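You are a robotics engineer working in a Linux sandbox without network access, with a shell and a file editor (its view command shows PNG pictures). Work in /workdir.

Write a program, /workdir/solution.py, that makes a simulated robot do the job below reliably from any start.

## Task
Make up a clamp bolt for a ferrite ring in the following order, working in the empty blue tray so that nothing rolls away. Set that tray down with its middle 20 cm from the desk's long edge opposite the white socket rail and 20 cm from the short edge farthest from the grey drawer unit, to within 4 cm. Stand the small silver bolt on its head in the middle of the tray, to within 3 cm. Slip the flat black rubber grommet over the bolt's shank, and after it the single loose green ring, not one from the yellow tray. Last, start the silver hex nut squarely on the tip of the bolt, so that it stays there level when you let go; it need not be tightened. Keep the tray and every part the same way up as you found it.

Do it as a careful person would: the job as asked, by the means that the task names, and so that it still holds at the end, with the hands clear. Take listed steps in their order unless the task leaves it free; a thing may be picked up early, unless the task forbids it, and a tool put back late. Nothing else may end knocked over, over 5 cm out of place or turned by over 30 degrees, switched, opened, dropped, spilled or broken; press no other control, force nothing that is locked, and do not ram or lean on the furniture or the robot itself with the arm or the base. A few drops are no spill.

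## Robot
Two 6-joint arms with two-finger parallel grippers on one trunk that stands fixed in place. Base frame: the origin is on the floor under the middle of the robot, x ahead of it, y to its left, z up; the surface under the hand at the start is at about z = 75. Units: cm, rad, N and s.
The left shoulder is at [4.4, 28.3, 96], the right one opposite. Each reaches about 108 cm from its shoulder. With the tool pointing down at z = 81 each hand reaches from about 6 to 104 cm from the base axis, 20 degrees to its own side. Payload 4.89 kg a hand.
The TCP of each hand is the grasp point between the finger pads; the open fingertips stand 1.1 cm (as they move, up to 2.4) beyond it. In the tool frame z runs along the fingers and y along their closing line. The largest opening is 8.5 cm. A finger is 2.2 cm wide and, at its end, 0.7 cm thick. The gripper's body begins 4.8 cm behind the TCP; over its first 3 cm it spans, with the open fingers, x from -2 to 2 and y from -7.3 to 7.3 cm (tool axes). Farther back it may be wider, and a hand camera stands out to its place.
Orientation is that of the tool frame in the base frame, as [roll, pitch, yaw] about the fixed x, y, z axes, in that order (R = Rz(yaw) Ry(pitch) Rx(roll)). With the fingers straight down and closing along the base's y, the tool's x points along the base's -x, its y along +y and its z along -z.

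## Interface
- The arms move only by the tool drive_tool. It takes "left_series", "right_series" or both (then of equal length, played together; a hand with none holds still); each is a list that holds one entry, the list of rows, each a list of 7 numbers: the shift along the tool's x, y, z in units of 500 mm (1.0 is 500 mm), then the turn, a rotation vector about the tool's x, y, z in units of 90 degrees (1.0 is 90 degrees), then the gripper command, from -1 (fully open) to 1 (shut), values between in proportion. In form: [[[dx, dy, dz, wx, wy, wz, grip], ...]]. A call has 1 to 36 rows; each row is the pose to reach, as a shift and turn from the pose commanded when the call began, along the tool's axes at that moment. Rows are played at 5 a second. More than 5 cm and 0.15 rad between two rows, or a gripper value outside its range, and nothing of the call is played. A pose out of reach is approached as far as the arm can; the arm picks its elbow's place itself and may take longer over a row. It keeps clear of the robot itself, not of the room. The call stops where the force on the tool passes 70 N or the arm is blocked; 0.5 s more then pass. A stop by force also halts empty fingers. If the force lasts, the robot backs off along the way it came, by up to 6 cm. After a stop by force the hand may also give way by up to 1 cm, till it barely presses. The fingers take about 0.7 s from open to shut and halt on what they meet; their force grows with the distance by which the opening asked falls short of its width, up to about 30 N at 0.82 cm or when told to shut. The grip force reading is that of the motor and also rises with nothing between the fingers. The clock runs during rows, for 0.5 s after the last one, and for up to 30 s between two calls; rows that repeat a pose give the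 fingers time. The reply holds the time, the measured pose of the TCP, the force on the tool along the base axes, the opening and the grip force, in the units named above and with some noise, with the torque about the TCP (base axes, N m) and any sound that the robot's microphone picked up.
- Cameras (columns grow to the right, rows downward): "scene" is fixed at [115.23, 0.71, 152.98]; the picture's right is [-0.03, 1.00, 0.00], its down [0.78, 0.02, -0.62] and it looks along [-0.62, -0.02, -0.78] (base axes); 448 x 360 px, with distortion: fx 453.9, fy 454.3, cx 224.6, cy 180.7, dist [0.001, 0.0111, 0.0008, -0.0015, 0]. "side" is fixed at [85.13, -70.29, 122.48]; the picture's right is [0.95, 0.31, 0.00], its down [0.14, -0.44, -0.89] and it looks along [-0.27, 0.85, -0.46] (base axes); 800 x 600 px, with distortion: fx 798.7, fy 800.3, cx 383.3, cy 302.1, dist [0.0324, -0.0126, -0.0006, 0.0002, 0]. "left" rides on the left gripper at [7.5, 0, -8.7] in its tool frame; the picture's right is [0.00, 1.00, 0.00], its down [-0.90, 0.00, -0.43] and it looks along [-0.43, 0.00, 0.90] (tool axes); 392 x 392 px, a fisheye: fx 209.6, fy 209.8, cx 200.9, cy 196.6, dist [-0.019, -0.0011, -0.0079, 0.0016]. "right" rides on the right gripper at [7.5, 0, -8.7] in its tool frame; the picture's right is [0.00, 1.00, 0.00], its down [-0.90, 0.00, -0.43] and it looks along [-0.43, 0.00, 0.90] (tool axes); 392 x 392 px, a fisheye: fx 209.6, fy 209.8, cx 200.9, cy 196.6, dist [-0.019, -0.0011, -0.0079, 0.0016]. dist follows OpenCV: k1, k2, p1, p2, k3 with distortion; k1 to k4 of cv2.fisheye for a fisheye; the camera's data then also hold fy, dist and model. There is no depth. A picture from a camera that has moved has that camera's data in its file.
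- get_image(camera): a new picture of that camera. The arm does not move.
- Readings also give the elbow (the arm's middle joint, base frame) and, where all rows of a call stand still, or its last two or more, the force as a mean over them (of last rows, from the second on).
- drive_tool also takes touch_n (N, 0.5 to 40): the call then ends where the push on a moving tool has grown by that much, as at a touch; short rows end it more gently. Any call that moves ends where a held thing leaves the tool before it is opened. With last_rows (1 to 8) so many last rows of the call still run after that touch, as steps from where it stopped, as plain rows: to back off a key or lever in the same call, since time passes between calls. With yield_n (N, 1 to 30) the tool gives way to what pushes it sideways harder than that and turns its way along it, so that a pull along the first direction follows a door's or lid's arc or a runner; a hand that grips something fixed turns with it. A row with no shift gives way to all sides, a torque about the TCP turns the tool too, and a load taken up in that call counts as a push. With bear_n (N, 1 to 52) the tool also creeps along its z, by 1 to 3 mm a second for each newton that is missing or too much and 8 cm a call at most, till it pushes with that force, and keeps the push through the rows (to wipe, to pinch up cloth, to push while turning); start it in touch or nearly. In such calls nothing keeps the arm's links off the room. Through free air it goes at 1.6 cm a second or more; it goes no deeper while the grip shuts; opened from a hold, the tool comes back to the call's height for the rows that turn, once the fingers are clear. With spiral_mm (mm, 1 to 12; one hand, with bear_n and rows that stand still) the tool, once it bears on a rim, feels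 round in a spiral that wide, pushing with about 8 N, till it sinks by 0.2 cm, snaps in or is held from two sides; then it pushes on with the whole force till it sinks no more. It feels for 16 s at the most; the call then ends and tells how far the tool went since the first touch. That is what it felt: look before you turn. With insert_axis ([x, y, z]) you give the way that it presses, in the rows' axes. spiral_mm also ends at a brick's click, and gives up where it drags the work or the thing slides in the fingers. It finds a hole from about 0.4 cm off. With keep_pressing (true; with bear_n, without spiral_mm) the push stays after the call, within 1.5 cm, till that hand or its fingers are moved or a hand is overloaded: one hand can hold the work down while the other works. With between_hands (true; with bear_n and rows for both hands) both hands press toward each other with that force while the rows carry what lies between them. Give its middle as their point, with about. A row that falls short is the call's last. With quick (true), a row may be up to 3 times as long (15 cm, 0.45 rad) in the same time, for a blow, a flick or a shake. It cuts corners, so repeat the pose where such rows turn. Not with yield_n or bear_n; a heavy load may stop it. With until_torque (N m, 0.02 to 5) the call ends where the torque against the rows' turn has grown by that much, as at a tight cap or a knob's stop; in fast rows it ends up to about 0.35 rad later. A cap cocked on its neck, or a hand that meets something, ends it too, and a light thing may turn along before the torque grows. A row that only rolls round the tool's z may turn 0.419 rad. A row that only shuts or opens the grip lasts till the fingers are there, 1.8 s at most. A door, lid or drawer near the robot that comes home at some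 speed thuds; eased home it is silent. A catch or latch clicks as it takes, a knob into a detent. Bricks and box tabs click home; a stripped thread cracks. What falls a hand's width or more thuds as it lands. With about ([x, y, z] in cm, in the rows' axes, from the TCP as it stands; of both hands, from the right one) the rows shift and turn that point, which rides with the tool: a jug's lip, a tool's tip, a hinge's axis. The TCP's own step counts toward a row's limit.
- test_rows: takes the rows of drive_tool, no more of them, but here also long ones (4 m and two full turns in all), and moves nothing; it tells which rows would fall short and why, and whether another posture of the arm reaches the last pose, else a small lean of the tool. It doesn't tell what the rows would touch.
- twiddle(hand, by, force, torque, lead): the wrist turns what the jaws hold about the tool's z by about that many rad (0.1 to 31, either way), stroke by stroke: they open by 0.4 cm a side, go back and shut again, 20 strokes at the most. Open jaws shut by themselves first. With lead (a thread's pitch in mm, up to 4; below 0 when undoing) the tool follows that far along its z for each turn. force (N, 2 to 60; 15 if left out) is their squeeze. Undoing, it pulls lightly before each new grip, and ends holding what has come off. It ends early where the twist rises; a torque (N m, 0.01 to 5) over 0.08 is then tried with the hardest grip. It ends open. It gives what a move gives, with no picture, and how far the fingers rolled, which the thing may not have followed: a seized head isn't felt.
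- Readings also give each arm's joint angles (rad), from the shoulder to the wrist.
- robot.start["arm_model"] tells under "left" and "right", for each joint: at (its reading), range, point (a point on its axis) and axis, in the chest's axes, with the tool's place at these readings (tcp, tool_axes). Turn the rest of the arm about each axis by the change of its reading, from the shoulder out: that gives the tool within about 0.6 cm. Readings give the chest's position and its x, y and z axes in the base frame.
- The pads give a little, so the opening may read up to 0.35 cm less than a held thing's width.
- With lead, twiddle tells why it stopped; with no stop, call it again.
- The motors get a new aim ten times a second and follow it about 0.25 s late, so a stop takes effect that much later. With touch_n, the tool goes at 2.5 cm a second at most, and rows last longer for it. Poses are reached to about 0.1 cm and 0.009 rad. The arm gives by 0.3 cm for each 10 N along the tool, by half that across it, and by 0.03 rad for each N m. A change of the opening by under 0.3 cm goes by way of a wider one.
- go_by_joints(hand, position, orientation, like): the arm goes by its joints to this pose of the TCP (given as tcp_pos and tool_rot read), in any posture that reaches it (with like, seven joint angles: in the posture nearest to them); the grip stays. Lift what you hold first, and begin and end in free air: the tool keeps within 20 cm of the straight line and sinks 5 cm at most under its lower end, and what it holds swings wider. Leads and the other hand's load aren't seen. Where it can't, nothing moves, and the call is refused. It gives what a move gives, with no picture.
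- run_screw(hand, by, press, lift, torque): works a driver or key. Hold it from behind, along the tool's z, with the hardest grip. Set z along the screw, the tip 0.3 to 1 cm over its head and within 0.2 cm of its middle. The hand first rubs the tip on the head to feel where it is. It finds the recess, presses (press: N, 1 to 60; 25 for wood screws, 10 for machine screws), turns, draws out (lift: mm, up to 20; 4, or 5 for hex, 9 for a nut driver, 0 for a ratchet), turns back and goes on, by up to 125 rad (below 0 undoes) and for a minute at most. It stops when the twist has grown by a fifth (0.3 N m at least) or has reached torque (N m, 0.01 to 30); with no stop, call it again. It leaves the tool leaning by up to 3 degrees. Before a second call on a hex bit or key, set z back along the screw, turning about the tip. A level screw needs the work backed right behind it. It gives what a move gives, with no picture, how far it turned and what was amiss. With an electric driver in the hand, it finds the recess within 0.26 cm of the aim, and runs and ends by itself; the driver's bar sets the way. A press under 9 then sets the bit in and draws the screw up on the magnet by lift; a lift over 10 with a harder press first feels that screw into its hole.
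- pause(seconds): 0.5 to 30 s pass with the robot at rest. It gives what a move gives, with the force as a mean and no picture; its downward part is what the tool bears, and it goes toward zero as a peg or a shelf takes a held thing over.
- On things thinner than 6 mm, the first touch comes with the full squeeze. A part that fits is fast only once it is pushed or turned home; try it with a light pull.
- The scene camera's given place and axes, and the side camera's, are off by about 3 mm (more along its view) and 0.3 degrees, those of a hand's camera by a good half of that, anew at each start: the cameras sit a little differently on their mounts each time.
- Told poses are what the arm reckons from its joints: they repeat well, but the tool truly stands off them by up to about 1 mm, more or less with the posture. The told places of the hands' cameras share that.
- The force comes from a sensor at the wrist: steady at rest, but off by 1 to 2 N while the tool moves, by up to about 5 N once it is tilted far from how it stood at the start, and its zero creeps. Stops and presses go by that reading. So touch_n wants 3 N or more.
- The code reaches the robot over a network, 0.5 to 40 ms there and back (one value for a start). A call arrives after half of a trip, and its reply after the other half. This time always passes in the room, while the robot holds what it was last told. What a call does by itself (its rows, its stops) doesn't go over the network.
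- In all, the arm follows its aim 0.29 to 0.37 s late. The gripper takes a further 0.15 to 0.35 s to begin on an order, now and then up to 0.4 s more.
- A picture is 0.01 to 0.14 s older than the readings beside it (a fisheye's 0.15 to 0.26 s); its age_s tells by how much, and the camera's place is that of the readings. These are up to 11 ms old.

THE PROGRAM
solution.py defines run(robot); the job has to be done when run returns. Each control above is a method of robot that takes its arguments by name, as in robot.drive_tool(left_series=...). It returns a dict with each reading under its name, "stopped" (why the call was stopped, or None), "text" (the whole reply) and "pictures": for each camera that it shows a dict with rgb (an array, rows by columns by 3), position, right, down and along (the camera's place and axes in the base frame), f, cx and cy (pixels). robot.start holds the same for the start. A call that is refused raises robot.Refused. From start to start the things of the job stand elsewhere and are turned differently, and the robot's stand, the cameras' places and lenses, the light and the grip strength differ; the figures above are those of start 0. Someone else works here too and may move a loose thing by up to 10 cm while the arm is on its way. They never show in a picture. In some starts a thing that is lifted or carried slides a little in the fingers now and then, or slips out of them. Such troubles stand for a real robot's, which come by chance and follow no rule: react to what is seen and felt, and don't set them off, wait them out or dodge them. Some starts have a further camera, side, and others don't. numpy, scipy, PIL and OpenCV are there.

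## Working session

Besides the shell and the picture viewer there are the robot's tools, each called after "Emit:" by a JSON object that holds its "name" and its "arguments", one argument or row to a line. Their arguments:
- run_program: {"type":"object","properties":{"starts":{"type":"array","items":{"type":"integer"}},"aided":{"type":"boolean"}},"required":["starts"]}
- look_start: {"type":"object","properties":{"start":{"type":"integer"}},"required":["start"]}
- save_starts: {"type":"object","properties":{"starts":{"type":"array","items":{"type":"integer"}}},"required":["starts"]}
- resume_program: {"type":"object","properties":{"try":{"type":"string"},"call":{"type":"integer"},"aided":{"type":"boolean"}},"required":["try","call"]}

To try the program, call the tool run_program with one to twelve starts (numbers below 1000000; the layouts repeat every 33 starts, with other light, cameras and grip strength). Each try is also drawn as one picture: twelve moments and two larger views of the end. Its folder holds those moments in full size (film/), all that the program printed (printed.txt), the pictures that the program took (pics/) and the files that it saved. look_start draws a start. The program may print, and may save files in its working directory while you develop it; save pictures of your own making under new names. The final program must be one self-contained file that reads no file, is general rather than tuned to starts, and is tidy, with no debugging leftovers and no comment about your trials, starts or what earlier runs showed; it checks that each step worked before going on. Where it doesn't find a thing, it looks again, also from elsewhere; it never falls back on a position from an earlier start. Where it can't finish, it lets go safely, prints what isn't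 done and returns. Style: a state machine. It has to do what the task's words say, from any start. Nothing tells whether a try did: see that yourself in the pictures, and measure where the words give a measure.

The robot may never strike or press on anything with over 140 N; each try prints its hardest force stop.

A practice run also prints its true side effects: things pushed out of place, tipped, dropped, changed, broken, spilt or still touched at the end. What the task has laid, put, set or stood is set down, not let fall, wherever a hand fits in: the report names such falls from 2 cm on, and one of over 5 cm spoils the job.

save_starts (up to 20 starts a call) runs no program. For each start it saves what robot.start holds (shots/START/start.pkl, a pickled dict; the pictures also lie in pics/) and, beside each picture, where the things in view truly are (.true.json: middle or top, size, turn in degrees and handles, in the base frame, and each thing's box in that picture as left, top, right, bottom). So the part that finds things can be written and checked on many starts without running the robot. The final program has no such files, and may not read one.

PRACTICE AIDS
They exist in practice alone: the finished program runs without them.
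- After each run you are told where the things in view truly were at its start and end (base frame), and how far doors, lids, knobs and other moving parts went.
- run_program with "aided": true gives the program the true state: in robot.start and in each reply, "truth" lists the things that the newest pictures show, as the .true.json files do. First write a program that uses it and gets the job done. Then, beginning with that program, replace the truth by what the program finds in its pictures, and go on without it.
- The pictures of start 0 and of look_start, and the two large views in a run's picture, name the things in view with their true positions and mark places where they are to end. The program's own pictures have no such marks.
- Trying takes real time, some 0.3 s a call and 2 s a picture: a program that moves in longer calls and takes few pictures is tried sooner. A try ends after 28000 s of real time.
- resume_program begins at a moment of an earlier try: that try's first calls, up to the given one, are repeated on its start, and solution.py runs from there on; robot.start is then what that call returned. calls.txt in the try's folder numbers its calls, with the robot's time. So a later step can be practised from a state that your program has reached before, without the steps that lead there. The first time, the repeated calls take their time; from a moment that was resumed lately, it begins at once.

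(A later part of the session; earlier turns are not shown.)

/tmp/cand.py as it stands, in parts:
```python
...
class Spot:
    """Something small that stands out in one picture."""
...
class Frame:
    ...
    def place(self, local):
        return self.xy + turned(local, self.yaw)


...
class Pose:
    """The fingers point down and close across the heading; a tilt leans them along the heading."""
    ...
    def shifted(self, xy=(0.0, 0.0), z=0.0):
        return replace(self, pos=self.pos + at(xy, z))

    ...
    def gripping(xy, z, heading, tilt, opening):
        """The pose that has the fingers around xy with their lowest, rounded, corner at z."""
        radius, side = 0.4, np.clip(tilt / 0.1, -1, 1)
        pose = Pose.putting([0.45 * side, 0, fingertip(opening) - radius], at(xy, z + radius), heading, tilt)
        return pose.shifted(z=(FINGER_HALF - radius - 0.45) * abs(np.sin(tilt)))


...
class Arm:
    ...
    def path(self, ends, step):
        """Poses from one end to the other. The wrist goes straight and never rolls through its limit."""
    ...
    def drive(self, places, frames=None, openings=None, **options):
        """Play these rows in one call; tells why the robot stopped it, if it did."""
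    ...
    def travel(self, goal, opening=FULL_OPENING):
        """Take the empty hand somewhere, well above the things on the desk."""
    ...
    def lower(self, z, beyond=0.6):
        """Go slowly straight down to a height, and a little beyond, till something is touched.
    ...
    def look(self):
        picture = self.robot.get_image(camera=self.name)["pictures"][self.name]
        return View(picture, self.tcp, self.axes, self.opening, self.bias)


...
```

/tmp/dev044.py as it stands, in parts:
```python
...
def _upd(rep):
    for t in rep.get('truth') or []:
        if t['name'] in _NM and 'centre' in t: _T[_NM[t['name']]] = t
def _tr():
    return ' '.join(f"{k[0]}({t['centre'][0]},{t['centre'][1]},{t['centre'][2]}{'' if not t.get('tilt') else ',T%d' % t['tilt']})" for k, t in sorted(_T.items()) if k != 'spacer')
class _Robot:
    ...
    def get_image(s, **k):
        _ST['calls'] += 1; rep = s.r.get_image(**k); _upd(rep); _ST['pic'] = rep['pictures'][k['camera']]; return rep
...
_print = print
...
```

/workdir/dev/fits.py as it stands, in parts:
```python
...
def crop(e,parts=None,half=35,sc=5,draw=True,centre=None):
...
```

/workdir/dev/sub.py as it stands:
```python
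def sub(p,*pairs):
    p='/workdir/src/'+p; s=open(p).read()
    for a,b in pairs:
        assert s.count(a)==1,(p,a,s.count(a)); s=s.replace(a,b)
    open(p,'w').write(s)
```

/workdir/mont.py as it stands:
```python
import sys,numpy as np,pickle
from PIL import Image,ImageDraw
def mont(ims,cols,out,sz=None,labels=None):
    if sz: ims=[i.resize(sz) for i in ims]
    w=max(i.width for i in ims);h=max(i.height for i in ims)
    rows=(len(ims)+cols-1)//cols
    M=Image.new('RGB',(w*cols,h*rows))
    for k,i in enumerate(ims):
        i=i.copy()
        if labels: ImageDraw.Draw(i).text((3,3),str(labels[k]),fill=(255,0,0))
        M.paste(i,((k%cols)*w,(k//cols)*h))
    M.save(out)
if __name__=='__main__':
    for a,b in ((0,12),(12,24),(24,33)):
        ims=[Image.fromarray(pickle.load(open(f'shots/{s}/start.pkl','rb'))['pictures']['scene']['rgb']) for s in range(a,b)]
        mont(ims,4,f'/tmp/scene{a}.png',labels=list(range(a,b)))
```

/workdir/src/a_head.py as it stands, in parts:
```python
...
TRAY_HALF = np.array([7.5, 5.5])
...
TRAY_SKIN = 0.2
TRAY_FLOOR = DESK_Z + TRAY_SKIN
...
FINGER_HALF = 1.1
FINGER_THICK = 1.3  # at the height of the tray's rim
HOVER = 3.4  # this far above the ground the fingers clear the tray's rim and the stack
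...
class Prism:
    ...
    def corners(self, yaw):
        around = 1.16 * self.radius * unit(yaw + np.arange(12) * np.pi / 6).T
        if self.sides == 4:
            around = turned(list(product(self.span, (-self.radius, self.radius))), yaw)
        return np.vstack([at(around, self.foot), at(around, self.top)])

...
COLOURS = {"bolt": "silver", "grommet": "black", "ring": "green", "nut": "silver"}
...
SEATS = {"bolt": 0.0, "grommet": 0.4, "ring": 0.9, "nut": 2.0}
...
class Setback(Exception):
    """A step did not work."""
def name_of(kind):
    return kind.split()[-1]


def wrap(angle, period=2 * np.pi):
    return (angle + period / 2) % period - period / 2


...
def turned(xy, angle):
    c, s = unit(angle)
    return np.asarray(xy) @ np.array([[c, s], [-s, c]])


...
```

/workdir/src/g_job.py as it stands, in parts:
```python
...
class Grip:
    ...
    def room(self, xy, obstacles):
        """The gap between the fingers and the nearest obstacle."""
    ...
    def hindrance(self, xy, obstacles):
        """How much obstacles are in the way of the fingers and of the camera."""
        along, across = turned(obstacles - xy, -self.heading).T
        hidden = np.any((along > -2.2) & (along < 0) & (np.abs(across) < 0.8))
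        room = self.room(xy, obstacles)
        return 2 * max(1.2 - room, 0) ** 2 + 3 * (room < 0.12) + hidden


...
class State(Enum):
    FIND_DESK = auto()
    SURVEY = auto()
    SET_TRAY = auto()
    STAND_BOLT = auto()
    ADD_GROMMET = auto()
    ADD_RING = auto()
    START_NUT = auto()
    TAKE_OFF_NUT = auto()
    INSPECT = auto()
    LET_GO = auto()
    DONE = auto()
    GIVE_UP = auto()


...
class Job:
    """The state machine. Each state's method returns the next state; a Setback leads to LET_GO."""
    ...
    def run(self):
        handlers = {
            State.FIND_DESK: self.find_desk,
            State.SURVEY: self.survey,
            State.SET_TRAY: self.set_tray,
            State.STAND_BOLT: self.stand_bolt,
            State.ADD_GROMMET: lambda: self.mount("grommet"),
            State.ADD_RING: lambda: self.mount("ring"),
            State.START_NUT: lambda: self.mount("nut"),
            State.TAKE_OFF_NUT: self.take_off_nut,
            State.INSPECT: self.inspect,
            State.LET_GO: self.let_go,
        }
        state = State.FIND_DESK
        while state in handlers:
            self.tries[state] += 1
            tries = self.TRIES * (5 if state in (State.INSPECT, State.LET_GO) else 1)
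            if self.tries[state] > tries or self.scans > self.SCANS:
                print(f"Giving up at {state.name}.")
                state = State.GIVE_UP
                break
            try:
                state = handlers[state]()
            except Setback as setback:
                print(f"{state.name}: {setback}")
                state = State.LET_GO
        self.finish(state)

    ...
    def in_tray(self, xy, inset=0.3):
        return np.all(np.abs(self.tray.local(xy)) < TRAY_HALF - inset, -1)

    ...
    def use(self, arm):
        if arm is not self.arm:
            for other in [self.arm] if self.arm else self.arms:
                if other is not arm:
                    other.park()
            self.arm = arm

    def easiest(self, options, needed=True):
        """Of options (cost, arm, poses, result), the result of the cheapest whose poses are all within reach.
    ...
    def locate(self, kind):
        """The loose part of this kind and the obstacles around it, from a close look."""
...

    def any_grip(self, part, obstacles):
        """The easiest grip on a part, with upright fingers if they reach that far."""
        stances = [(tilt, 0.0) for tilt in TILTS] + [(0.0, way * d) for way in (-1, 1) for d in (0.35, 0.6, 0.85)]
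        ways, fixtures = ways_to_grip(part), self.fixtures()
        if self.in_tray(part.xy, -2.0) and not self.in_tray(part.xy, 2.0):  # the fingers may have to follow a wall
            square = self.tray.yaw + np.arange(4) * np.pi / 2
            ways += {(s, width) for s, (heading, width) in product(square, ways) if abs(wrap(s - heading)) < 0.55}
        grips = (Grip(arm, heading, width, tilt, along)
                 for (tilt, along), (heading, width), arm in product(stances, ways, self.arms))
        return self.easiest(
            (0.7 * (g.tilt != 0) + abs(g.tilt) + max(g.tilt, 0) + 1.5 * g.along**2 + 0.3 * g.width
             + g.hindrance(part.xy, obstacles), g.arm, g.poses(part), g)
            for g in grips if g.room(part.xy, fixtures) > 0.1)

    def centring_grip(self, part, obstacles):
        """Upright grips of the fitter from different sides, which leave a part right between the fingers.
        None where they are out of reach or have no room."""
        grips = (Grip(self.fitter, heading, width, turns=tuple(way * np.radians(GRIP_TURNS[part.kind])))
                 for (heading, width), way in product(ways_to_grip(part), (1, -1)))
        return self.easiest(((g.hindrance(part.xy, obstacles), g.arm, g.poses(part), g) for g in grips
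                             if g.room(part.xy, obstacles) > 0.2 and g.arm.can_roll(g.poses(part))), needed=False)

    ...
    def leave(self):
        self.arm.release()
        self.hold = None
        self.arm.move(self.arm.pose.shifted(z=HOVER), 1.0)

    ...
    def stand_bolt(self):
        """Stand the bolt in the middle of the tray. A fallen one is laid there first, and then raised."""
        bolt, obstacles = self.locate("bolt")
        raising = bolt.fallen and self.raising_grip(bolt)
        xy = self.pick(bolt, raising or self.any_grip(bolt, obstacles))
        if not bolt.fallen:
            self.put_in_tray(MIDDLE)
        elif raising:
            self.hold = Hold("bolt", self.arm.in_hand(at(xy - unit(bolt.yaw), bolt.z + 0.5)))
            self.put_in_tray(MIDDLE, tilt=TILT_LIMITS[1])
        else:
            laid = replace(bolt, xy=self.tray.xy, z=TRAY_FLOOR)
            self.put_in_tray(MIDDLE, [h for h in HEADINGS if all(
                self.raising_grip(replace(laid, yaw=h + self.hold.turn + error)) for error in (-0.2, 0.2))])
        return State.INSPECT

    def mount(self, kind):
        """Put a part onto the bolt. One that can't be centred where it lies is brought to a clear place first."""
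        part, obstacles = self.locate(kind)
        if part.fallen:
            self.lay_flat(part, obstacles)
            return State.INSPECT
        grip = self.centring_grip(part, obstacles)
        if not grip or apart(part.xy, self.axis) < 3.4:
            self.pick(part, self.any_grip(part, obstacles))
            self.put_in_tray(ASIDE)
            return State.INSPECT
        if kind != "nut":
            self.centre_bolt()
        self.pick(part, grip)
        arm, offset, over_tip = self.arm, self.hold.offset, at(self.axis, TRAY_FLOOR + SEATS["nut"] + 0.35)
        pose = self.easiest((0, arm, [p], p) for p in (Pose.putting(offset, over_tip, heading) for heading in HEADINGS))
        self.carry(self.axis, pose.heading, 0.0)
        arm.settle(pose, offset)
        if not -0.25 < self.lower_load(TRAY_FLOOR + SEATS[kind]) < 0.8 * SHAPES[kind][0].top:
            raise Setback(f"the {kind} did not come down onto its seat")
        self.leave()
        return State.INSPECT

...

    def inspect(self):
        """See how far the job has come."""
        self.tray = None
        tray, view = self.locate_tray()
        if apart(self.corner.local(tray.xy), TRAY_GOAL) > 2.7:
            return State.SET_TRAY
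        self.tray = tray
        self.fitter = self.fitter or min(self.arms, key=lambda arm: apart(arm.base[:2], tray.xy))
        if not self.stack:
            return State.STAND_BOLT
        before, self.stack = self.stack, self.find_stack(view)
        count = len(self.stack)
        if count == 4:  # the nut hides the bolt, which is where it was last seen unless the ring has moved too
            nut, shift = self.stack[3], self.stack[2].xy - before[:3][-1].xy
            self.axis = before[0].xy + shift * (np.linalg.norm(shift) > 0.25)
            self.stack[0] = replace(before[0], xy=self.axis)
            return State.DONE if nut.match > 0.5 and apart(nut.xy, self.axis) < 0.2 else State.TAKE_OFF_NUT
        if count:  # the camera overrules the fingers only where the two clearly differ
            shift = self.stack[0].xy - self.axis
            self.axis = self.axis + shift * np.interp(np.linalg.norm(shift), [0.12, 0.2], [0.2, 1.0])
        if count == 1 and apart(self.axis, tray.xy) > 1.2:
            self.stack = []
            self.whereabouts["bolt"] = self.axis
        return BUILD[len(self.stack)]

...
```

```bash
cd /workdir; cat dev/rec.py; cat dev/picsheet.py; ls runs/058_start699/pics | tr '\n' ' ' | cut -c1-3000; python - <<'E'
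from PIL import Image
import glob
from mont import mont
fs=sorted(glob.glob('runs/058_start699/pics/*.png'),key=lambda f:int(f.split('/')[-1].split('_')[0]))
fs=[f for f in fs if 165<=int(f.split('/')[-1].split('_')[0])<=215][:10]
mont([Image.open(f).convert('RGB').crop((100,110,300,330)).resize((320,352),Image.BICUBIC) for f in fs],5,'/tmp/v.png',labels=[f.split('/')[-1] for f in fs])
E
```

```text
# ---------------- dev recorder ----------------
import pickle as _pk, sys as _sys, time as _time, traceback as _tb
_LOG = []; _T = {}; _ST = {"t": 0.0, "calls": 0}
_NM = {'M6 bolt': 'bolt', 'rubber grommet': 'grommet', 'green ferrite ring': 'ring', 'M6 nut': 'nut', 'brass spacer': 'spacer', 'blue board tray': 'tray'}
def _upd(rep):
    for t in rep.get('truth') or []:
        if t['name'] in _NM and 'centre' in t: _T[_NM[t['name']]] = t
def _tr():
    return ' '.join(f"{k[0]}({t['centre'][0]},{t['centre'][1]},{t['centre'][2]}{'' if not t.get('tilt') else ',T%d' % t['tilt']})" for k, t in sorted(_T.items()) if k != 'spacer')
class _Robot:
    def __init__(s, r): s.r = r; s.start = r.start; s.Refused = r.Refused; _upd(r.start)
    def get_image(s, **k):
        _ST['calls'] += 1; rep = s.r.get_image(**k); _upd(rep); _ST['pic'] = rep['pictures'][k['camera']]; return rep
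    def drive_tool(s, **k):
        _ST['calls'] += 1; rep = s.r.drive_tool(**k); _upd(rep); _ST['t'] = rep['time']; _ST['rep'] = rep
        j = _ST.get('job')
        if j and j.hold and name_of(j.hold.kind) in _T and any(_NM.get(t['name']) == name_of(j.hold.kind) for t in rep.get('truth') or []):
            n = j.arm.name; R = Rotation.from_euler('xyz', rep[n + '_tool_rot']).as_matrix(); t = _T[name_of(j.hold.kind)]
            o = (np.array(t['centre']) - rep[n + '_tcp_pos']) @ R
            if _ST.get('hold') is not j.hold: _ST['hold'] = j.hold; _ST['o'] = o
            if np.linalg.norm(o - _ST['o']) > (0.24 if j.hold.kind != 'tray' else .6): _say('SLIDE', j.hold.kind, (o - _ST['o']).round(2), 'tilt', t['tilt'], 'w', rep[n + '_width']); _ST['o'] = o
        if rep['stopped'] and 'changed by as much' not in rep['stopped']: _say('STOP', rep['stopped'], rep['text'][-300:].replace('\n', ' '))
        return rep
    def __getattr__(s, n): return getattr(s.r, n)
def _say(*a): _OUT.append(f"[{_ST['calls']} {_ST['t']:.0f}s] " + ' '.join(str(x) for x in a))
_OUT = []
_look = Arm.look
def _look2(self):
    v = _look(self); f = _sys._getframe(1); names = []
    while f and len(names) < 3:
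        if not f.f_code.co_name.startswith(('_', '<', 'run')): names.append(f.f_code.co_name)
        f = f.f_back
    _LOG.append(dict(tag='/'.join(names[::-1]), cam=self.name, pic=_ST['pic'], T=dict(_T), call=_ST['calls'], fits=[], arm=dict(pos=self.tcp, axes=self.axes, width=self.opening, bias=self.bias.copy())))
    return v
Arm.look = _look2
_refine = refine
def refine(view, parts, *a, **k):
    out = _refine(view, parts, *a, **k)
    _LOG[-1]['fits'].append([dict(vars(p)) for p in out])
    _say(f"  #{len(_LOG)-1} {_LOG[-1]['tag']}", ' '.join(f"{p.kind}({p.xy[0]:.2f},{p.xy[1]:.2f})" for p in out), f"m{out[0].match:.2f}")
    return out
def _wrap(cls, name, fmt):
    f = getattr(cls, name)
    def g(self, *a, **k):
        r = f(self, *a, **k); _say(name, fmt(self, a, r)); return r
    g.__code__ = g.__code__.replace(co_name='_' + name); setattr(cls, name, g)
_wrap(Arm, 'lower', lambda s, a, r: f"{s.name} {None if r is None else round(r, 2)} at {s.tcp.round(2)} F{_ST['rep'][s.name + '_contact_force']} h{s.pose.heading:.2f} t{s.pose.tilt:.2f}")
_mv = Arm.move
def _move(self, goal, *a):
    was = self.pose
    try: return _mv(self, goal, *a)
    except Setback as x:
        if 'get there' in str(x): _say('MOVEFAIL', self.name, was, goal, self.strain(goal), self.tcp, _ST['rep']['text'][:900].replace('\n', ' '))
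        raise
Arm.move = _move
_wrap(Arm, 'close', lambda s, a, r: f"{r} w{s.opening} gf{_ST['rep'][s.name + '_gripper_force']}")
for _n in ('find_desk', 'survey', 'set_tray', 'stand_bolt', 'mount', 'take_off_nut', 'inspect', 'let_go'):
    _wrap(Job, _n, lambda s, a, r: f"{a} -> {r.name} {_tr()}")
_rs = read_stack
def read_stack(views, xy, w):
    r = _rs(views, xy, w); j = _ST['job']
    _LOG[-1]['fits'].append([dict(vars(p)) for p in r[0]]); _LOG[-1]['pair'] = True
    _say('read_stack', ' '.join(f'{p.kind[0]}{(p.xy - j.axis).round(2)}m{p.match:.2f}' for p in r[0]), 'par', None if r[1] is None else r[1].round(2), 'axis', j.axis.round(2), 'bias', j.fitter.bias.round(2))
    return r
_wrap(Job, 'pick', lambda s, a, r: f"{a[0].kind} {a[1].arm.name} h{a[1].heading:.2f} t{a[1].tilt:.2f} al{a[1].along} turns{len(a[1].turns)} -> {r.round(2)} {_tr()}")
_wrap(Job, 'scan', lambda s, a, r: f"{a}")
_wrap(Job, 'locate', lambda s, a, r: f"{a} {r[0].kind} {r[0].xy.round(2)} m{r[0].match:.2f}")
_fn = find_nut
def find_nut(*a):
    r = _fn(*a); _say('  nut gain', round(r.match, 2), (r.xy - _ST['job'].axis).round(2)); return r
_ji = Job.__init__
def _jinit(self, r): _ji(self, r); _ST['job'] = self
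Job.__init__ = _jinit
_print = print
def print(*a):
    _say('PRINT', *a)
    if not str(a[0]).startswith('held'): _print(f"[{_ST['calls']}]", *a)
_run = run
def run(robot):
    t = _time.process_time()
    try: _run(_Robot(robot))
    except Exception: _print(_tb.format_exc()[-1500:])
    finally:
        _pk.dump(_LOG, open('log.pkl', 'wb')); open('trace.txt', 'w').write('\n'.join(_OUT) + '\n')
        _print(_tr(), 'calls', _ST['calls'], 'pics', len(_LOG), 'cpu', round(_time.process_time() - t))
import sys,glob,json; sys.path.insert(0,'/workdir')
import numpy as np
from PIL import Image
from mont import mont
run,a,b=sys.argv[1],int(sys.argv[2]),int(sys.argv[3]); crop=len(sys.argv)>4
fs=sorted((f for f in glob.glob(f'runs/{run}/pics/*.png') if not f.split('/')[-1].startswith('000')),key=lambda f:int(f.split('/')[-1].split('_')[0]))
print(len(fs))
ims=[];lab=[]
for f in fs[a:b]:
    im=Image.open(f).convert('RGB')
    ims.append(im.crop((110,110,290,290)).resize((300,300),Image.BICUBIC) if crop else im.resize((300,300))); lab.append(f.split('/')[-1][:-4])
mont(ims,5,'/tmp/v.png',labels=lab)
000_left.json 000_left.png 000_right.json 000_right.png 000_scene.json 000_scene.png 000_side.json 000_side.png 003_right.json 003_right.png 006_right.json 006_right.png 008_right.json 008_right.png 012_left.json 012_left.png 015_left.json 015_left.png 017_left.json 017_left.png 020_left.json 020_left.png 024_right.json 024_right.png 027_right.json 027_right.png 030_right.json 030_right.png 032_right.json 032_right.png 035_right.json 035_right.png 037_right.json 037_right.png 041_left.json 041_left.png 045_left.json 045_left.png 061_left.json 061_left.png 065_right.json 065_right.png 068_right.json 068_right.png 071_right.json 071_right.png 084_right.json 084_right.png 086_right.json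 086_right.png 089_right.json 089_right.png 091_right.json 091_right.png 095_right.json 095_right.png 108_right.json 108_right.png 111_right.json 111_right.png 113_right.json 113_right.png 115_right.json 115_right.png 119_left.json 119_left.png 121_left.json 121_left.png 124_left.json 124_left.png 126_left.json 126_left.png 128_left.json 128_left.png 132_right.json 132_right.png 134_right.json 134_right.png 136_right.json 136_right.png 140_right.json 140_right.png 142_right.json 142_right.png 145_right.json 145_right.png 147_right.json 147_right.png 150_right.json 150_right.png 165_right.json 165_right.png 167_right.json 167_right.png 173_left.json 173_left.png 186_left.json 186_left.png 188_left.json 188_left.png 190_left.json 190_left.png 192_left.json 192_left.png 195_left.json 195_left.png 197_left.json 197_left.png 201_left.json 201_left.png 203_left.json 203_left.png 208_left.json 208_left.png 210_left.json 210_left.png 214_left.json 214_left.png 216_left.json 216_left.png 221_left.json 221_left.png 223_left.json 223_left.png 225_left.json 225_left.png 227_left.json 227_left.png 229_left.json 229_left.png 231_left.json 231_left.png 233_left.json 233_left.png 236_left.json 236_left.png 238_left.json 238_left.png 240_left.json 240_left.png 243_right.json 243_right.png 245_right.json 245_right.png 247_right.json 247_right.png 251_right.json 251_right.png 253_right.json 253_right.png 255_right.json 255_right.png 259_right.json 259_right.png 263_left.json 263_left.png 267_left.json 267_left.png 270_right.json 270_right.png 272_right.json 272_right.png 275_right.json 275_right.png 278_right.json 278_right.png 280_right.json 280_right.png 282_right.json 282_right.png 285_left.json 285_left.png 288_left.json 288_left.png 290_left.json 290_left.png 292_left.json 292_left.png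 295_right.json 295_right.png 297_right.json 297_right.png 299_right.json 299_right.png 303_right.json 303_right.png 305_right.json 305_right.png 307_right.json 307_right.png 311_right.json 311_right.png 313_right.json 313_right.png 315_right.json 315_right.png 317_right.json 317_right.png 319_right.json 319_right.png 323_left.json 323_left.png 325_left.json 325_left.png 327_left.json 327_left.png 329_left.json 329_left.png 332_right.json 332_right.png 334_right.json 334_right.png 336_right.json 336_r
```

View /tmp/v.png

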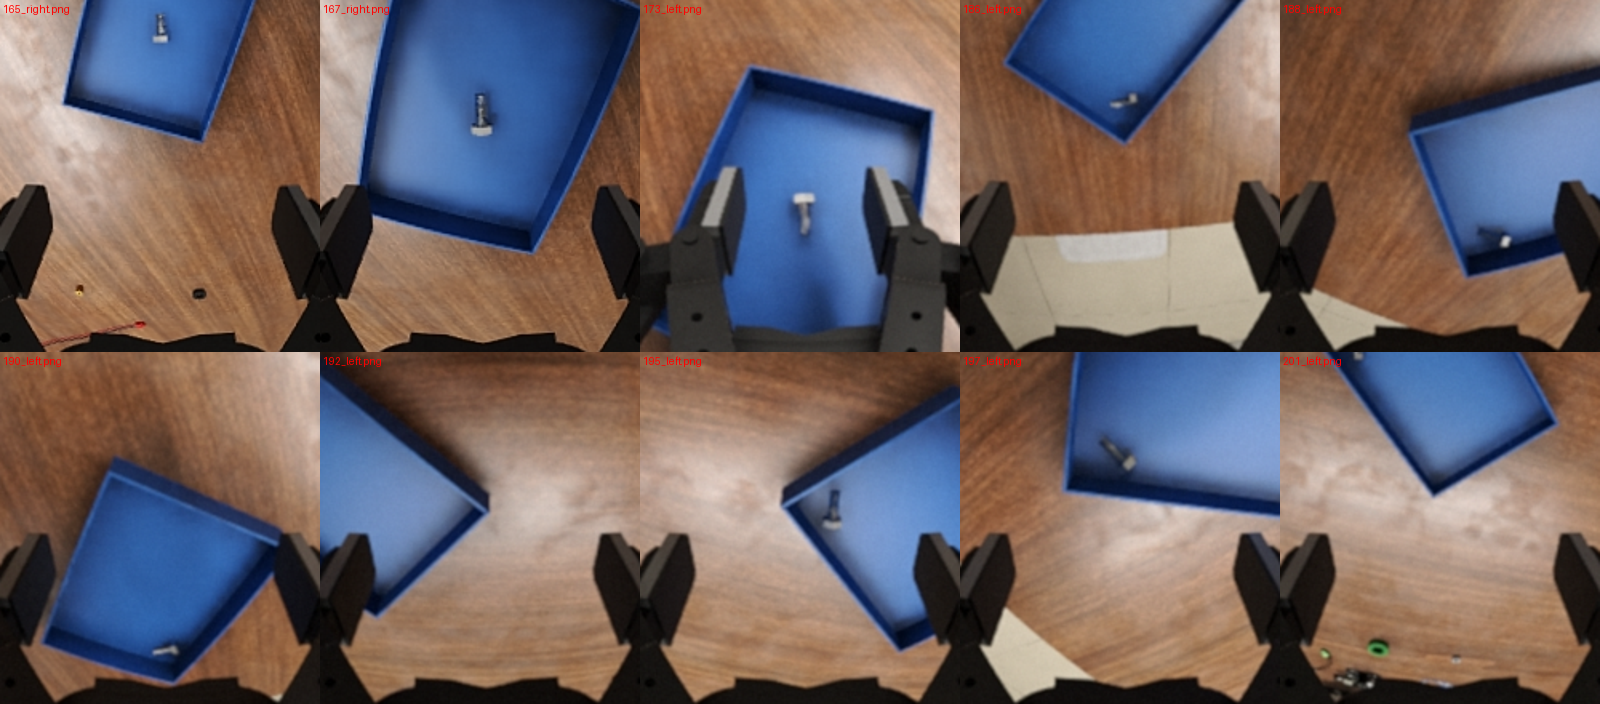

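```bash
cd /workdir; rm -rf /tmp/src_058; cp -r src /tmp/src_058; cat dev/sub.py; python - <<'E'
import sys; sys.path.insert(0,'dev')
from sub import sub
sub('g_job.py',
('''    TAKE_OFF_NUT = auto()
''','''    TAKE_OFF_NUT = auto()
    DRAW_OUT = auto()
'''),
('''            State.TAKE_OFF_NUT: self.take_off_nut,
''','''            State.TAKE_OFF_NUT: self.take_off_nut,
            State.DRAW_OUT: self.draw_out,
'''),
('''    def any_grip(self, part, obstacles):
        """The easiest grip on a part, with upright fingers if they reach that far."""
        stances''','''    def grips_with_room(self, part):
        """All grips on a part that keep clear of the tray and the stack."""
        stances'''),
('''        return self.easiest(
            (0.7 * (g.tilt != 0) + abs(g.tilt) + max(g.tilt, 0) + 1.5 * g.along**2 + 0.3 * g.width
             + g.hindrance(part.xy, obstacles), g.arm, g.poses(part), g)
            for g in grips if g.room(part.xy, fixtures) > 0.1)
''','''        return (g for g in grips if g.room(part.xy, fixtures) > 0.1)

    def cornered(self, part):
        """Whether a part lies so deep in a corner of the tray that the fingers can't get around it."""
        in_corner = self.in_tray(part.xy, 0.0) and np.all(np.abs(self.tray.local(part.xy)) > TRAY_HALF - 3.2)
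        return in_corner and not any(g.tilt == 0 for g in self.grips_with_room(part))

    def any_grip(self, part, obstacles):
        """The easiest grip on a part, with upright fingers if they reach that far."""
        return self.easiest(
            (0.7 * (g.tilt != 0) + abs(g.tilt) + max(g.tilt, 0) + 1.5 * g.along**2 + 0.3 * g.width
             + g.hindrance(part.xy, obstacles), g.arm, g.poses(part), g) for g in self.grips_with_room(part))
'''),
('''        bolt, obstacles = self.locate("bolt")
''','''        bolt, obstacles = self.locate("bolt")
        if self.cornered(bolt):
            return State.DRAW_OUT
'''),
('''        part, obstacles = self.locate(kind)
        if part.fallen:
''','''        part, obstacles = self.locate(kind)
        if self.cornered(part):
            return State.DRAW_OUT
        if part.fallen:
'''),
('''    def inspect(self):
''','''    def draw_out(self):
        """Draw the next part out of a corner of the tray, with the shut fingertips bearing lightly on its top."""
        part, _ = self.locate(list(SEATS)[len(self.stack)])
        top, limit = part.corners[:, 2].max(), TRAY_HALF - TRAY_SKIN - FINGER_THICK - 0.2
        local = np.clip(self.tray.local(part.corners[part.corners[:, 2] == top, :2].mean(0)), -limit, limit)
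        poses = (Pose.gripping(self.tray.place(local), top, self.tray.yaw + k * np.pi / 2, 0.0, 0.0) for k in range(4))
        arm, pose = self.easiest((0, arm, [p], (arm, p)) for p, arm in product(poses, self.arms))
        self.use(arm)
        arm.travel(pose.shifted(z=2.0), 0.1)
        touch = arm.lower(pose.pos[2], 0.3)
        if touch is None or touch > 0.5:
            raise Setback(f"the fingers did not come to bear on the {part.kind}")
        way = turned(-1.8 * np.sign(local), self.tray.yaw)
        arm.drive([arm.pose.shifted(share * way).pos for share in np.linspace(0, 1, 20)], bear_n=3)
        self.whereabouts[name_of(part.kind)] = part.xy + way
        self.leave()
        return State.INSPECT

    def inspect(self):
'''))
E
cat > dev/x80.py <<'E'
# resume with the tray set: the job's knowledge is set up from the truth
_fd=Job.find_desk
def _setup(self):
    _fd(self)
    rb=self.arms[0].robot
    rep=rb.r.get_image(camera='scene'); _upd(rep)
    def tr(k): return np.array(_T[k]['centre'][:2])
    self.tray_leads=[(160,tr('tray'))]
    self.spots=[Spot(tr(k)+.3,COLOURS[k],1.) for k in ('grommet','ring','nut') if k in _T]
    self.whereabouts['bolt']=tr('bolt') if 'bolt' in _T else tr('tray'); _print(_tr())
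    return State.INSPECT
Job.find_desk=_setup
_do=Job.draw_out
def _do2(self):
    _print('before',_tr()); r=_do(self); self.arm.look(); _print('after',_tr()); return r
Job.draw_out=_do2
Job.mount=lambda s,k: State.GIVE_UP
Job.TRIES=6
_run3=run
def run(robot):
    robot.start['pictures']={n:robot.get_image(camera=n)['pictures'][n] for n in ('left','right')}
    _run3(robot)
E
./build.sh dev dev/x80.py; cat dev/drops.py; cat dev/x31.py | head -60; cat dev/cornertest.py | head -30
```

```text
def sub(p,*pairs):
    p='/workdir/src/'+p; s=open(p).read()
    for a,b in pairs:
        assert s.count(a)==1,(p,a,s.count(a)); s=s.replace(a,b)
    open(p,'w').write(s)
1576 solution.py
# deliberate releases: _DROPS = [(kind, where, tilt)], each used once, in order per kind
Job.TRIES=30
_rng=None
_carry=Job.carry
def _carry2(self,xy,heading,tilt):
    global _rng
    if _rng is None: _rng=np.random.default_rng(int(abs(_T['spacer']['centre'][0]*10) if 'spacer' in _T else 0)+int(self.corner.xy[0]*10)+int(_T['nut']['centre'][0]*10)+_SEED)
    k=self.hold.kind; d=next((d for d in _DROPS if d[0]==k),None)
    if not d or (k!='bolt' and apart(xy,self.axis)>.01): return _carry(self,xy,heading,tilt)
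    _DROPS.remove(d); _,where,lean=d; arm=self.arm; r=SHAPES[k][0].radius
    side=unit(_rng.integers(4)*np.pi/2).round(); wall=side*TRAY_HALF+side[::-1]*TRAY_HALF*_rng.uniform(-.8,.8)
    p={'desk':wall+6*side,'tray':TRAY_HALF*_rng.uniform(-.6,.6,2),'inner':wall-(r+.3)*side,'outer':wall+(r+.15)*side,'rim':wall+_rng.uniform(-.4,.2)*side,
       'corner':np.sign(_rng.normal(size=2))*(TRAY_HALF-r-.35)}.get(where)
    p=self.tray.place(p) if p is not None else self.axis+where*unit(_rng.uniform(0,6.3))
    hs=_rng.permutation(HEADINGS)
    h=next(h for h in hs if np.isfinite(arm.strain(Pose.putting(self.hold.offset,at(p,78.),h,lean))))
    _carry(self,p,h,lean)
    if lean: arm.move(Pose.putting(self.hold.offset,at(p,76.6),h,lean),1.)
    arm.asked=arm.opening+1.; arm.load=None; arm.drive([arm.pose.pos]*8)
    _ST['drop']=d
    raise Setback(f'test drop {d}')
Job.carry=_carry2
_insp=Job.inspect
def _insp2(self):
    r=_insp(self)
    if 'drop' in _ST:
        t=_T[_ST.pop('drop')[0]]; _print('   lies',self.tray and self.tray.local(np.array(t['centre'][:2])).round(1),t['centre'][2],'tilt',t.get('tilt'),r.name,len(self.stack))
    return _END(self,r)
Job.inspect=_insp2
def _quick_desk(self):
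    import pickle
    d=[t for t in self.arms[0].robot.start['truth'] if t['name']=='desk top']
    c=np.array(d[0]['top'][:2]) if d else np.array([120.2,21.2]); yaw=np.radians(-45)
    self.corner=Frame(c-turned(DESK_SIZE/2,yaw),yaw)
    self.whereabouts={k:np.array(_T[k]["centre"][:2]) for k in COLOURS if k in _T}
    self.tray_leads=[(160,np.array(_T['tray']['centre'][:2]))]
    return State.SET_TRAY
Job.find_desk=_quick_desk
# deliberate releases: _DROPS = [(kind, where, tilt)], each used once, in order per kind
Job.TRIES=30
_rng=None
_carry=Job.carry
def _carry2(self,xy,heading,tilt):
    global _rng
    if _rng is None: _rng=np.random.default_rng(int(abs(_T['spacer']['centre'][0]*10) if 'spacer' in _T else 0)+int(self.corner.xy[0]*10)+int(_T['nut']['centre'][0]*10)+_SEED)
    k=self.hold.kind; d=next((d for d in _DROPS if d[0]==k),None)
    if not d or (k!='bolt' and apart(xy,self.axis)>.01): return _carry(self,xy,heading,tilt)
    _DROPS.remove(d); _,where,lean=d; arm=self.arm; r=SHAPES[k][0].radius
    side=unit(_rng.integers(4)*np.pi/2).round(); wall=side*TRAY_HALF+side[::-1]*TRAY_HALF*_rng.uniform(-.8,.8)
    p={'desk':wall+6*side,'tray':TRAY_HALF*_rng.uniform(-.6,.6,2),'inner':wall-(r+.3)*side,'outer':wall+(r+.15)*side,'rim':wall+_rng.uniform(-.4,.2)*side,
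       'corner':np.sign(_rng.normal(size=2))*(TRAY_HALF-r-.35)}.get(where)
    p=self.tray.place(p) if p is not None else self.axis+where*unit(_rng.uniform(0,6.3))
    hs=_rng.permutation(HEADINGS)
    h=next(h for h in hs if np.isfinite(arm.strain(Pose.putting(self.hold.offset,at(p,78.),h,lean))))
    _carry(self,p,h,lean)
    if lean: arm.move(Pose.putting(self.hold.offset,at(p,76.6),h,lean),1.)
    arm.asked=arm.opening+1.; arm.load=None; arm.drive([arm.pose.pos]*8)
    _ST['drop']=d
    raise Setback(f'test drop {d}')
Job.carry=_carry2
_insp=Job.inspect
def _insp2(self):
    r=_insp(self)
    if 'drop' in _ST:
        t=_T[_ST.pop('drop')[0]]; _print('   lies',self.tray and self.tray.local(np.array(t['centre'][:2])).round(1),t['centre'][2],'tilt',t.get('tilt'),r.name,len(self.stack))
    return _END(self,r)
Job.inspect=_insp2
_SEED=1
_DROPS=[]; _PLANS=[[('grommet',w,0) for w in (1.25,.8,.5,.25)],[('ring',w,0) for w in (1.6,1.2,.85,.6)],[('nut',w,0) for w in (.4,.7,1.3)]]
_qd=Job.find_desk
def _qd2(self):
    r=_qd(self); _DROPS.extend(_PLANS[{76.2:0,82.7:1,70.9:2}[_T['tray']['centre'][0]]]); return r
Job.find_desk=_qd2
def _END(j,r):
    if not _DROPS and _ST.get('k',9)<len(j.stack): return State.DONE
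    if _ST.get('left')!=len(_DROPS): _ST['left']=len(_DROPS); _ST['since']=_ST['calls']
    if _ST['calls']>_ST['since']+170: return State.GIVE_UP
    if _DROPS: _ST['k']=list(SEATS).index(_DROPS[0][0])
    return r
Job.TRIES=22
import sys,glob; sys.path.insert(0,'/workdir/dev')
from fits import *
import json,re
seen=set()
for f in sorted(glob.glob('runs/*/log.pkl')):
    run=f.split('/')[1]; st=int(run.split('start')[1].split('_')[0])
    try: L=pickle.load(open(f,'rb'))
    except Exception: continue
    if not isinstance(L,list) or not L or not isinstance(L[0],dict): continue
    V=[e for e in L if 'find_desk' in e.get('tag','')]
    if not V or st in seen: continue
    seen.add(st)
    c=None
    for j in glob.glob(f'shots/{st%33}/**/*.true.json',recursive=True):
        t=json.load(open(j)); t=t if isinstance(t,list) else t.get('things',t)
        for x in t:
            if isinstance(x,dict) and x.get('name')=='desk top': c=np.array(x['top'][:2])
    if c is None: c=np.array([120.2,21.2])
    k=next((k for k in (S.find_corner(view(e)) for e in V) if k),None)
    print(run,len(V),None if k is None else ((k.place(S.TRAY_GOAL)-c-(-56.57,-28.28)).round(2),round(np.degrees(k.yaw),1)))
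```

Emit:
{"name": "resume_program", "arguments": {
  "try": "058_start699",
  "call": 150,
  "aided": true
}}

```text
start 699: the program ran to its end; ended at 997 s after 249 calls; force stops 0; side effects: bolt tipped; picture: runs/059_start699/film.png
truly, at the start (base frame, cm): blue board tray middle [82.7, 27.3, 76.1], turned -107.0 degrees; desk top top [123.7, 24.7, 75.0], turned -135.0 degrees; M6 bolt middle [89.4, -15.6, 76.0], turned 82.0 degrees; blue board tray top [82.7, 27.3, 75.2], turned -107.0 degrees; rubber grommet middle [92.7, 11.1, 75.2], turned -79.0 degrees; green ferrite ring middle [88.7, -24.3, 75.5], turned -84.0 degrees; M6 nut middle [95.4, -17.5, 75.2], turned 47.0 degrees; green plug middle [87.1, -31.9, 75.3], turned -98.0 degrees
truly, at the end (base frame, cm): blue board tray middle [66.7, -3.1, 76.1], turned -47.0 degrees; desk top top [123.7, 24.7, 75.0], turned -135.0 degrees; M6 bolt middle [72.9, -5.1, 75.7], turned -164.0 degrees; blue board tray top [66.7, -3.1, 75.2], turned -47.0 degrees; rubber grommet middle [92.7, 11.1, 75.2], turned -79.0 degrees; green ferrite ring middle [88.7, -24.3, 75.5], turned -84.0 degrees; M6 nut middle [95.4, -17.5, 75.2], turned 47.0 degrees
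truly, parts that move: pulse width knob turns from 0 (shut) to 270 (open) degrees: 0 at the start, 0 to 0 on the way, 0 at the end; pulse rate knob turns from 0 (shut) to 270 (open) degrees: 0 at the start, 0 to 0 on the way, 0 at the end; bench supply voltage knob turns from 0 (shut) to 270 (open) degrees: 0 at the start, 0 to 0 on the way, 0 at the end; bench supply current limit knob turns from 0 (shut) to 270 (open) degrees: 135 at the start, 135 to 135 on the way, 135 at the end; bench supply power button slides from 0 (shut) to 2 (open) mm: -0 at the start, -0 to -0 on the way, -0 at the end
b(61.7,-6.9,75.7,T97) g(92.7,11.1,75.2) n(95.4,-17.5,75.2) r(88.7,-24.3,75.5) t(66.6,-3.0,76.1)
before b(61.7,-6.9,75.7,T97) g(92.7,11.1,75.2) n(95.4,-17.5,75.2) r(88.7,-24.3,75.5) t(66.6,-3.0,76.1)
after b(63.1,-5.5,75.7,T97) g(92.7,11.1,75.2) n(95.4,-17.5,75.2) r(88.7,-24.3,75.5) t(68.0,-1.6,76.1)
before b(63.1,-5.5,75.7,T97) g(92.7,11.1,75.2) n(95.4,-17.5,75.2) r(88.7,-24.3,75.5) t(68.0,-1.6,76.1)
after b(64.7,-4.1,75.7,T97) g(92.7,11.1,75.2) n(95.4,-17.5,75.2) r(88.7,-24.3,75.5) t(69.6,-0.1,76.1)
before b(62.6,-7.7,75.7,T97) g(92.7,11.1,75.2) n(95.4,-17.5,75.2) r(88.7,-24.3,75.5) t(66.8,-3.0,76.1)
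after b(63.8,-6.0,75.7,T97) g(92.7,11.1,75.2) n(95.4,-17.5,75.2) r(88.7,-24.3,75.5) t(68.0,-1.3,76.1)
before b(63.8,-6.0,75.7,T97) g(92.7,11.1,75.2) n(95.4,-17.5,75.2) r(88.7,-24.3,75.5) t(68.0,-1.3,76.1)
after b(65.2,-4.4,75.7,T97) g(92.7,11.1,75.2) n(95.4,-17.5,75.2) r(88.7,-24.3,75.5) t(69.4,0.3,76.1)
before b(68.2,-9.6,75.7,T97) g(92.7,11.1,75.2) n(95.4,-17.5,75.2) r(88.7,-24.3,75.5) t(66.5,-3.4,76.1)
after b(67.2,-7.5,75.7,T97) g(92.7,11.1,75.2) n(95.4,-17.5,75.2) r(88.7,-24.3,75.5) t(65.5,-1.3,76.1)
before b(67.2,-7.5,75.7,T97) g(92.7,11.1,75.2) n(95.4,-17.5,75.2) r(88.7,-24.3,75.5) t(65.5,-1.3,76.1)
after b(65.8,-6.0,75.7,T97) g(92.7,11.1,75.2) n(95.4,-17.5,75.2) r(88.7,-24.3,75.5) t(64.1,0.2,76.1)
[245] Giving up at STAND_BOLT.
[246] Not done: bolt, grommet, ring, nut
b(72.9,-5.1,75.7,T97) g(92.7,11.1,75.2) n(95.4,-17.5,75.2) r(88.7,-24.3,75.5) t(66.7,-3.1,76.1) calls 246 pics 85 cpu 57
```

```bash
cd /workdir; rm -rf src; cp -r /tmp/src_058 src; python - <<'E'
import sys; sys.path.insert(0,'dev')
from sub import sub
sub('g_job.py',
('''    TAKE_OFF_NUT = auto()
''','''    TAKE_OFF_NUT = auto()
    SWEEP_CORNER = auto()
'''),
('''            State.TAKE_OFF_NUT: self.take_off_nut,
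''','''            State.TAKE_OFF_NUT: self.take_off_nut,
            State.SWEEP_CORNER: self.sweep_corner,
'''),
('''    def any_grip(self, part, obstacles):
''','''    def any_grip(self, part, obstacles, needed=True):
'''),
('''            ways += {(s, width) for s, (heading, width) in product(square, ways) if abs(wrap(s - heading)) < 0.55}
''','''            ways += {(s, width) for s, (heading, width) in product(square, ways)
                     if abs(wrap(s - heading)) < (0.55 if width < 2 else 1.05)}
'''),
('''            for g in grips if g.room(part.xy, fixtures) > 0.1)
''','''            for g in grips if g.room(part.xy, fixtures) > 0.1), needed)

    def cornered(self, part, obstacles):
        """Whether a part lies so deep in a corner of the tray that the fingers can't get around it."""
        in_corner = self.in_tray(part.xy, 0.0) and np.all(np.abs(self.tray.local(part.xy)) > TRAY_HALF - 3.4)
        return in_corner and not self.any_grip(part, obstacles, needed=False)
'''),
('''        return self.easiest(
            (0.7 * (g.tilt != 0)''','''        return self.easiest((
            (0.7 * (g.tilt != 0)'''),
('''        bolt, obstacles = self.locate("bolt")
''','''        bolt, obstacles = self.locate("bolt")
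        if self.cornered(bolt, obstacles):
            return State.SWEEP_CORNER
'''),
('''        part, obstacles = self.locate(kind)
        if part.fallen:
''','''        part, obstacles = self.locate(kind)
        if self.cornered(part, obstacles):
            return State.SWEEP_CORNER
        if part.fallen:
'''),
('''    def inspect(self):
''','''    def sweep_corner(self):
        """Push the next part out of a corner of the tray: the fingers slide down astride a wall, and open."""
        part, _ = self.locate(list(SEATS)[len(self.stack)])
        local, gaps = self.tray.local(part.xy), TRAY_HALF - np.abs(self.tray.local(part.corners[:, :2])).max(0)
        across = gaps == gaps.max()  # the tray's axis along which there is more room behind the part
        along_wall = np.minimum(np.abs(local), TRAY_HALF - TRAY_SKIN - FINGER_HALF - 0.3)
        xy = self.tray.place(np.sign(local) * np.where(across, TRAY_HALF - TRAY_SKIN / 2, along_wall))
        inward = turned(-np.sign(local) * across, self.tray.yaw)
        poses = [Pose.gripping(xy, TRAY_FLOOR + 0.15, np.arctan2(*inward * [way, -way]), 0.0, 0.0) for way in (1, -1)]
        arm, pose = self.easiest((0, arm, [p], (arm, p)) for p, arm in product(poses, self.arms))
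        self.use(arm)
        arm.travel(pose.shifted(z=HOVER), 1.6)
        for opening, rise in ((1.6, 1.2), (TRAY_SKIN + 0.15, 0.0)):
            arm.drive([arm.pose.pos] * 6, openings=[opening] * 6)
            if arm.lower(pose.pos[2] + rise, 0.0) is not None:
                raise Setback(f"the finger did not get down behind the {part.kind}")
        openings = np.repeat(np.linspace(arm.asked, 3.5, 10), 2)
        arm.drive([pose.shifted(0.3 * opening * inward).pos for opening in openings], openings=openings)
        self.whereabouts[name_of(part.kind)] = part.xy + (3.6 - gaps.max()) * inward
        self.leave()
        return State.INSPECT

    def inspect(self):
'''))
E
sed -i 's/draw_out/sweep_corner/g' dev/x80.py; ./build.sh dev dev/x80.py
```

```text
1578 solution.py
```

Emit:
{"name": "resume_program", "arguments": {
  "try": "058_start699",
  "call": 150,
  "aided": true
}}

```text
start 699: the program ran to its end; ended at 861 s after 187 calls; force stops 0; side effects: none; picture: runs/060_start699/film.png
truly, at the start (base frame, cm): blue board tray middle [82.7, 27.3, 76.1], turned -107.0 degrees; desk top top [123.7, 24.7, 75.0], turned -135.0 degrees; M6 bolt middle [89.4, -15.6, 76.0], turned 82.0 degrees; blue board tray top [82.7, 27.3, 75.2], turned -107.0 degrees; rubber grommet middle [92.7, 11.1, 75.2], turned -79.0 degrees; green ferrite ring middle [88.7, -24.3, 75.5], turned -84.0 degrees; M6 nut middle [95.4, -17.5, 75.2], turned 47.0 degrees; green plug middle [87.1, -31.9, 75.3], turned -98.0 degrees
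truly, at the end (base frame, cm): blue board tray middle [66.7, -3.0, 76.1], turned -177.0 degrees; desk top top [123.7, 24.7, 75.0], turned -135.0 degrees; M6 bolt middle [66.5, -3.2, 76.2], turned 174.0 degrees; blue board tray top [66.7, -3.0, 75.2], turned -177.0 degrees; rubber grommet middle [92.7, 11.1, 75.2], turned -79.0 degrees; green ferrite ring middle [88.7, -24.3, 75.5], turned -84.0 degrees; M6 nut middle [95.4, -17.5, 75.2], turned 47.0 degrees
truly, parts that move: bench supply voltage knob turns from 0 (shut) to 270 (open) degrees: 0 at the start, 0 to 0 on the way, 0 at the end; bench supply current limit knob turns from 0 (shut) to 270 (open) degrees: 135 at the start, 135 to 135 on the way, 135 at the end; bench supply power button slides from 0 (shut) to 2 (open) mm: -0 at the start, -0 to -0 on the way, -0 at the end; kit tester function knob turns from 0 (shut) to 270 (open) degrees: 0 at the start, 0 to 0 on the way, 0 at the end; pulse width knob turns from 0 (shut) to 270 (open) degrees: 0 at the start, 0 to 0 on the way, 0 at the end; pulse rate knob turns from 0 (shut) to 270 (open) degrees: 0 at the start, 0 to 0 on the way, 0 at the end
b(61.7,-6.9,75.7,T97) g(92.7,11.1,75.2) n(95.4,-17.5,75.2) r(88.7,-24.3,75.5) t(66.6,-3.0,76.1)
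before b(61.7,-6.9,75.7,T97) g(92.7,11.1,75.2) n(95.4,-17.5,75.2) r(88.7,-24.3,75.5) t(66.6,-3.0,76.1)
after b(63.6,-7.0,75.7,T97) g(92.7,11.1,75.2) n(95.4,-17.5,75.2) r(88.7,-24.3,75.5) t(66.7,-3.0,76.1)
[142] STAND_BOLT: the bolt is nowhere to be seen
[152] STAND_BOLT: the fallen bolt is no longer where it was
[184] Not done: grommet, ring, nut
b(66.5,-3.2,76.2) g(92.7,11.1,75.2) n(95.4,-17.5,75.2) r(88.7,-24.3,75.5) t(66.7,-3.0,76.1) calls 184 pics 70 cpu 32
```

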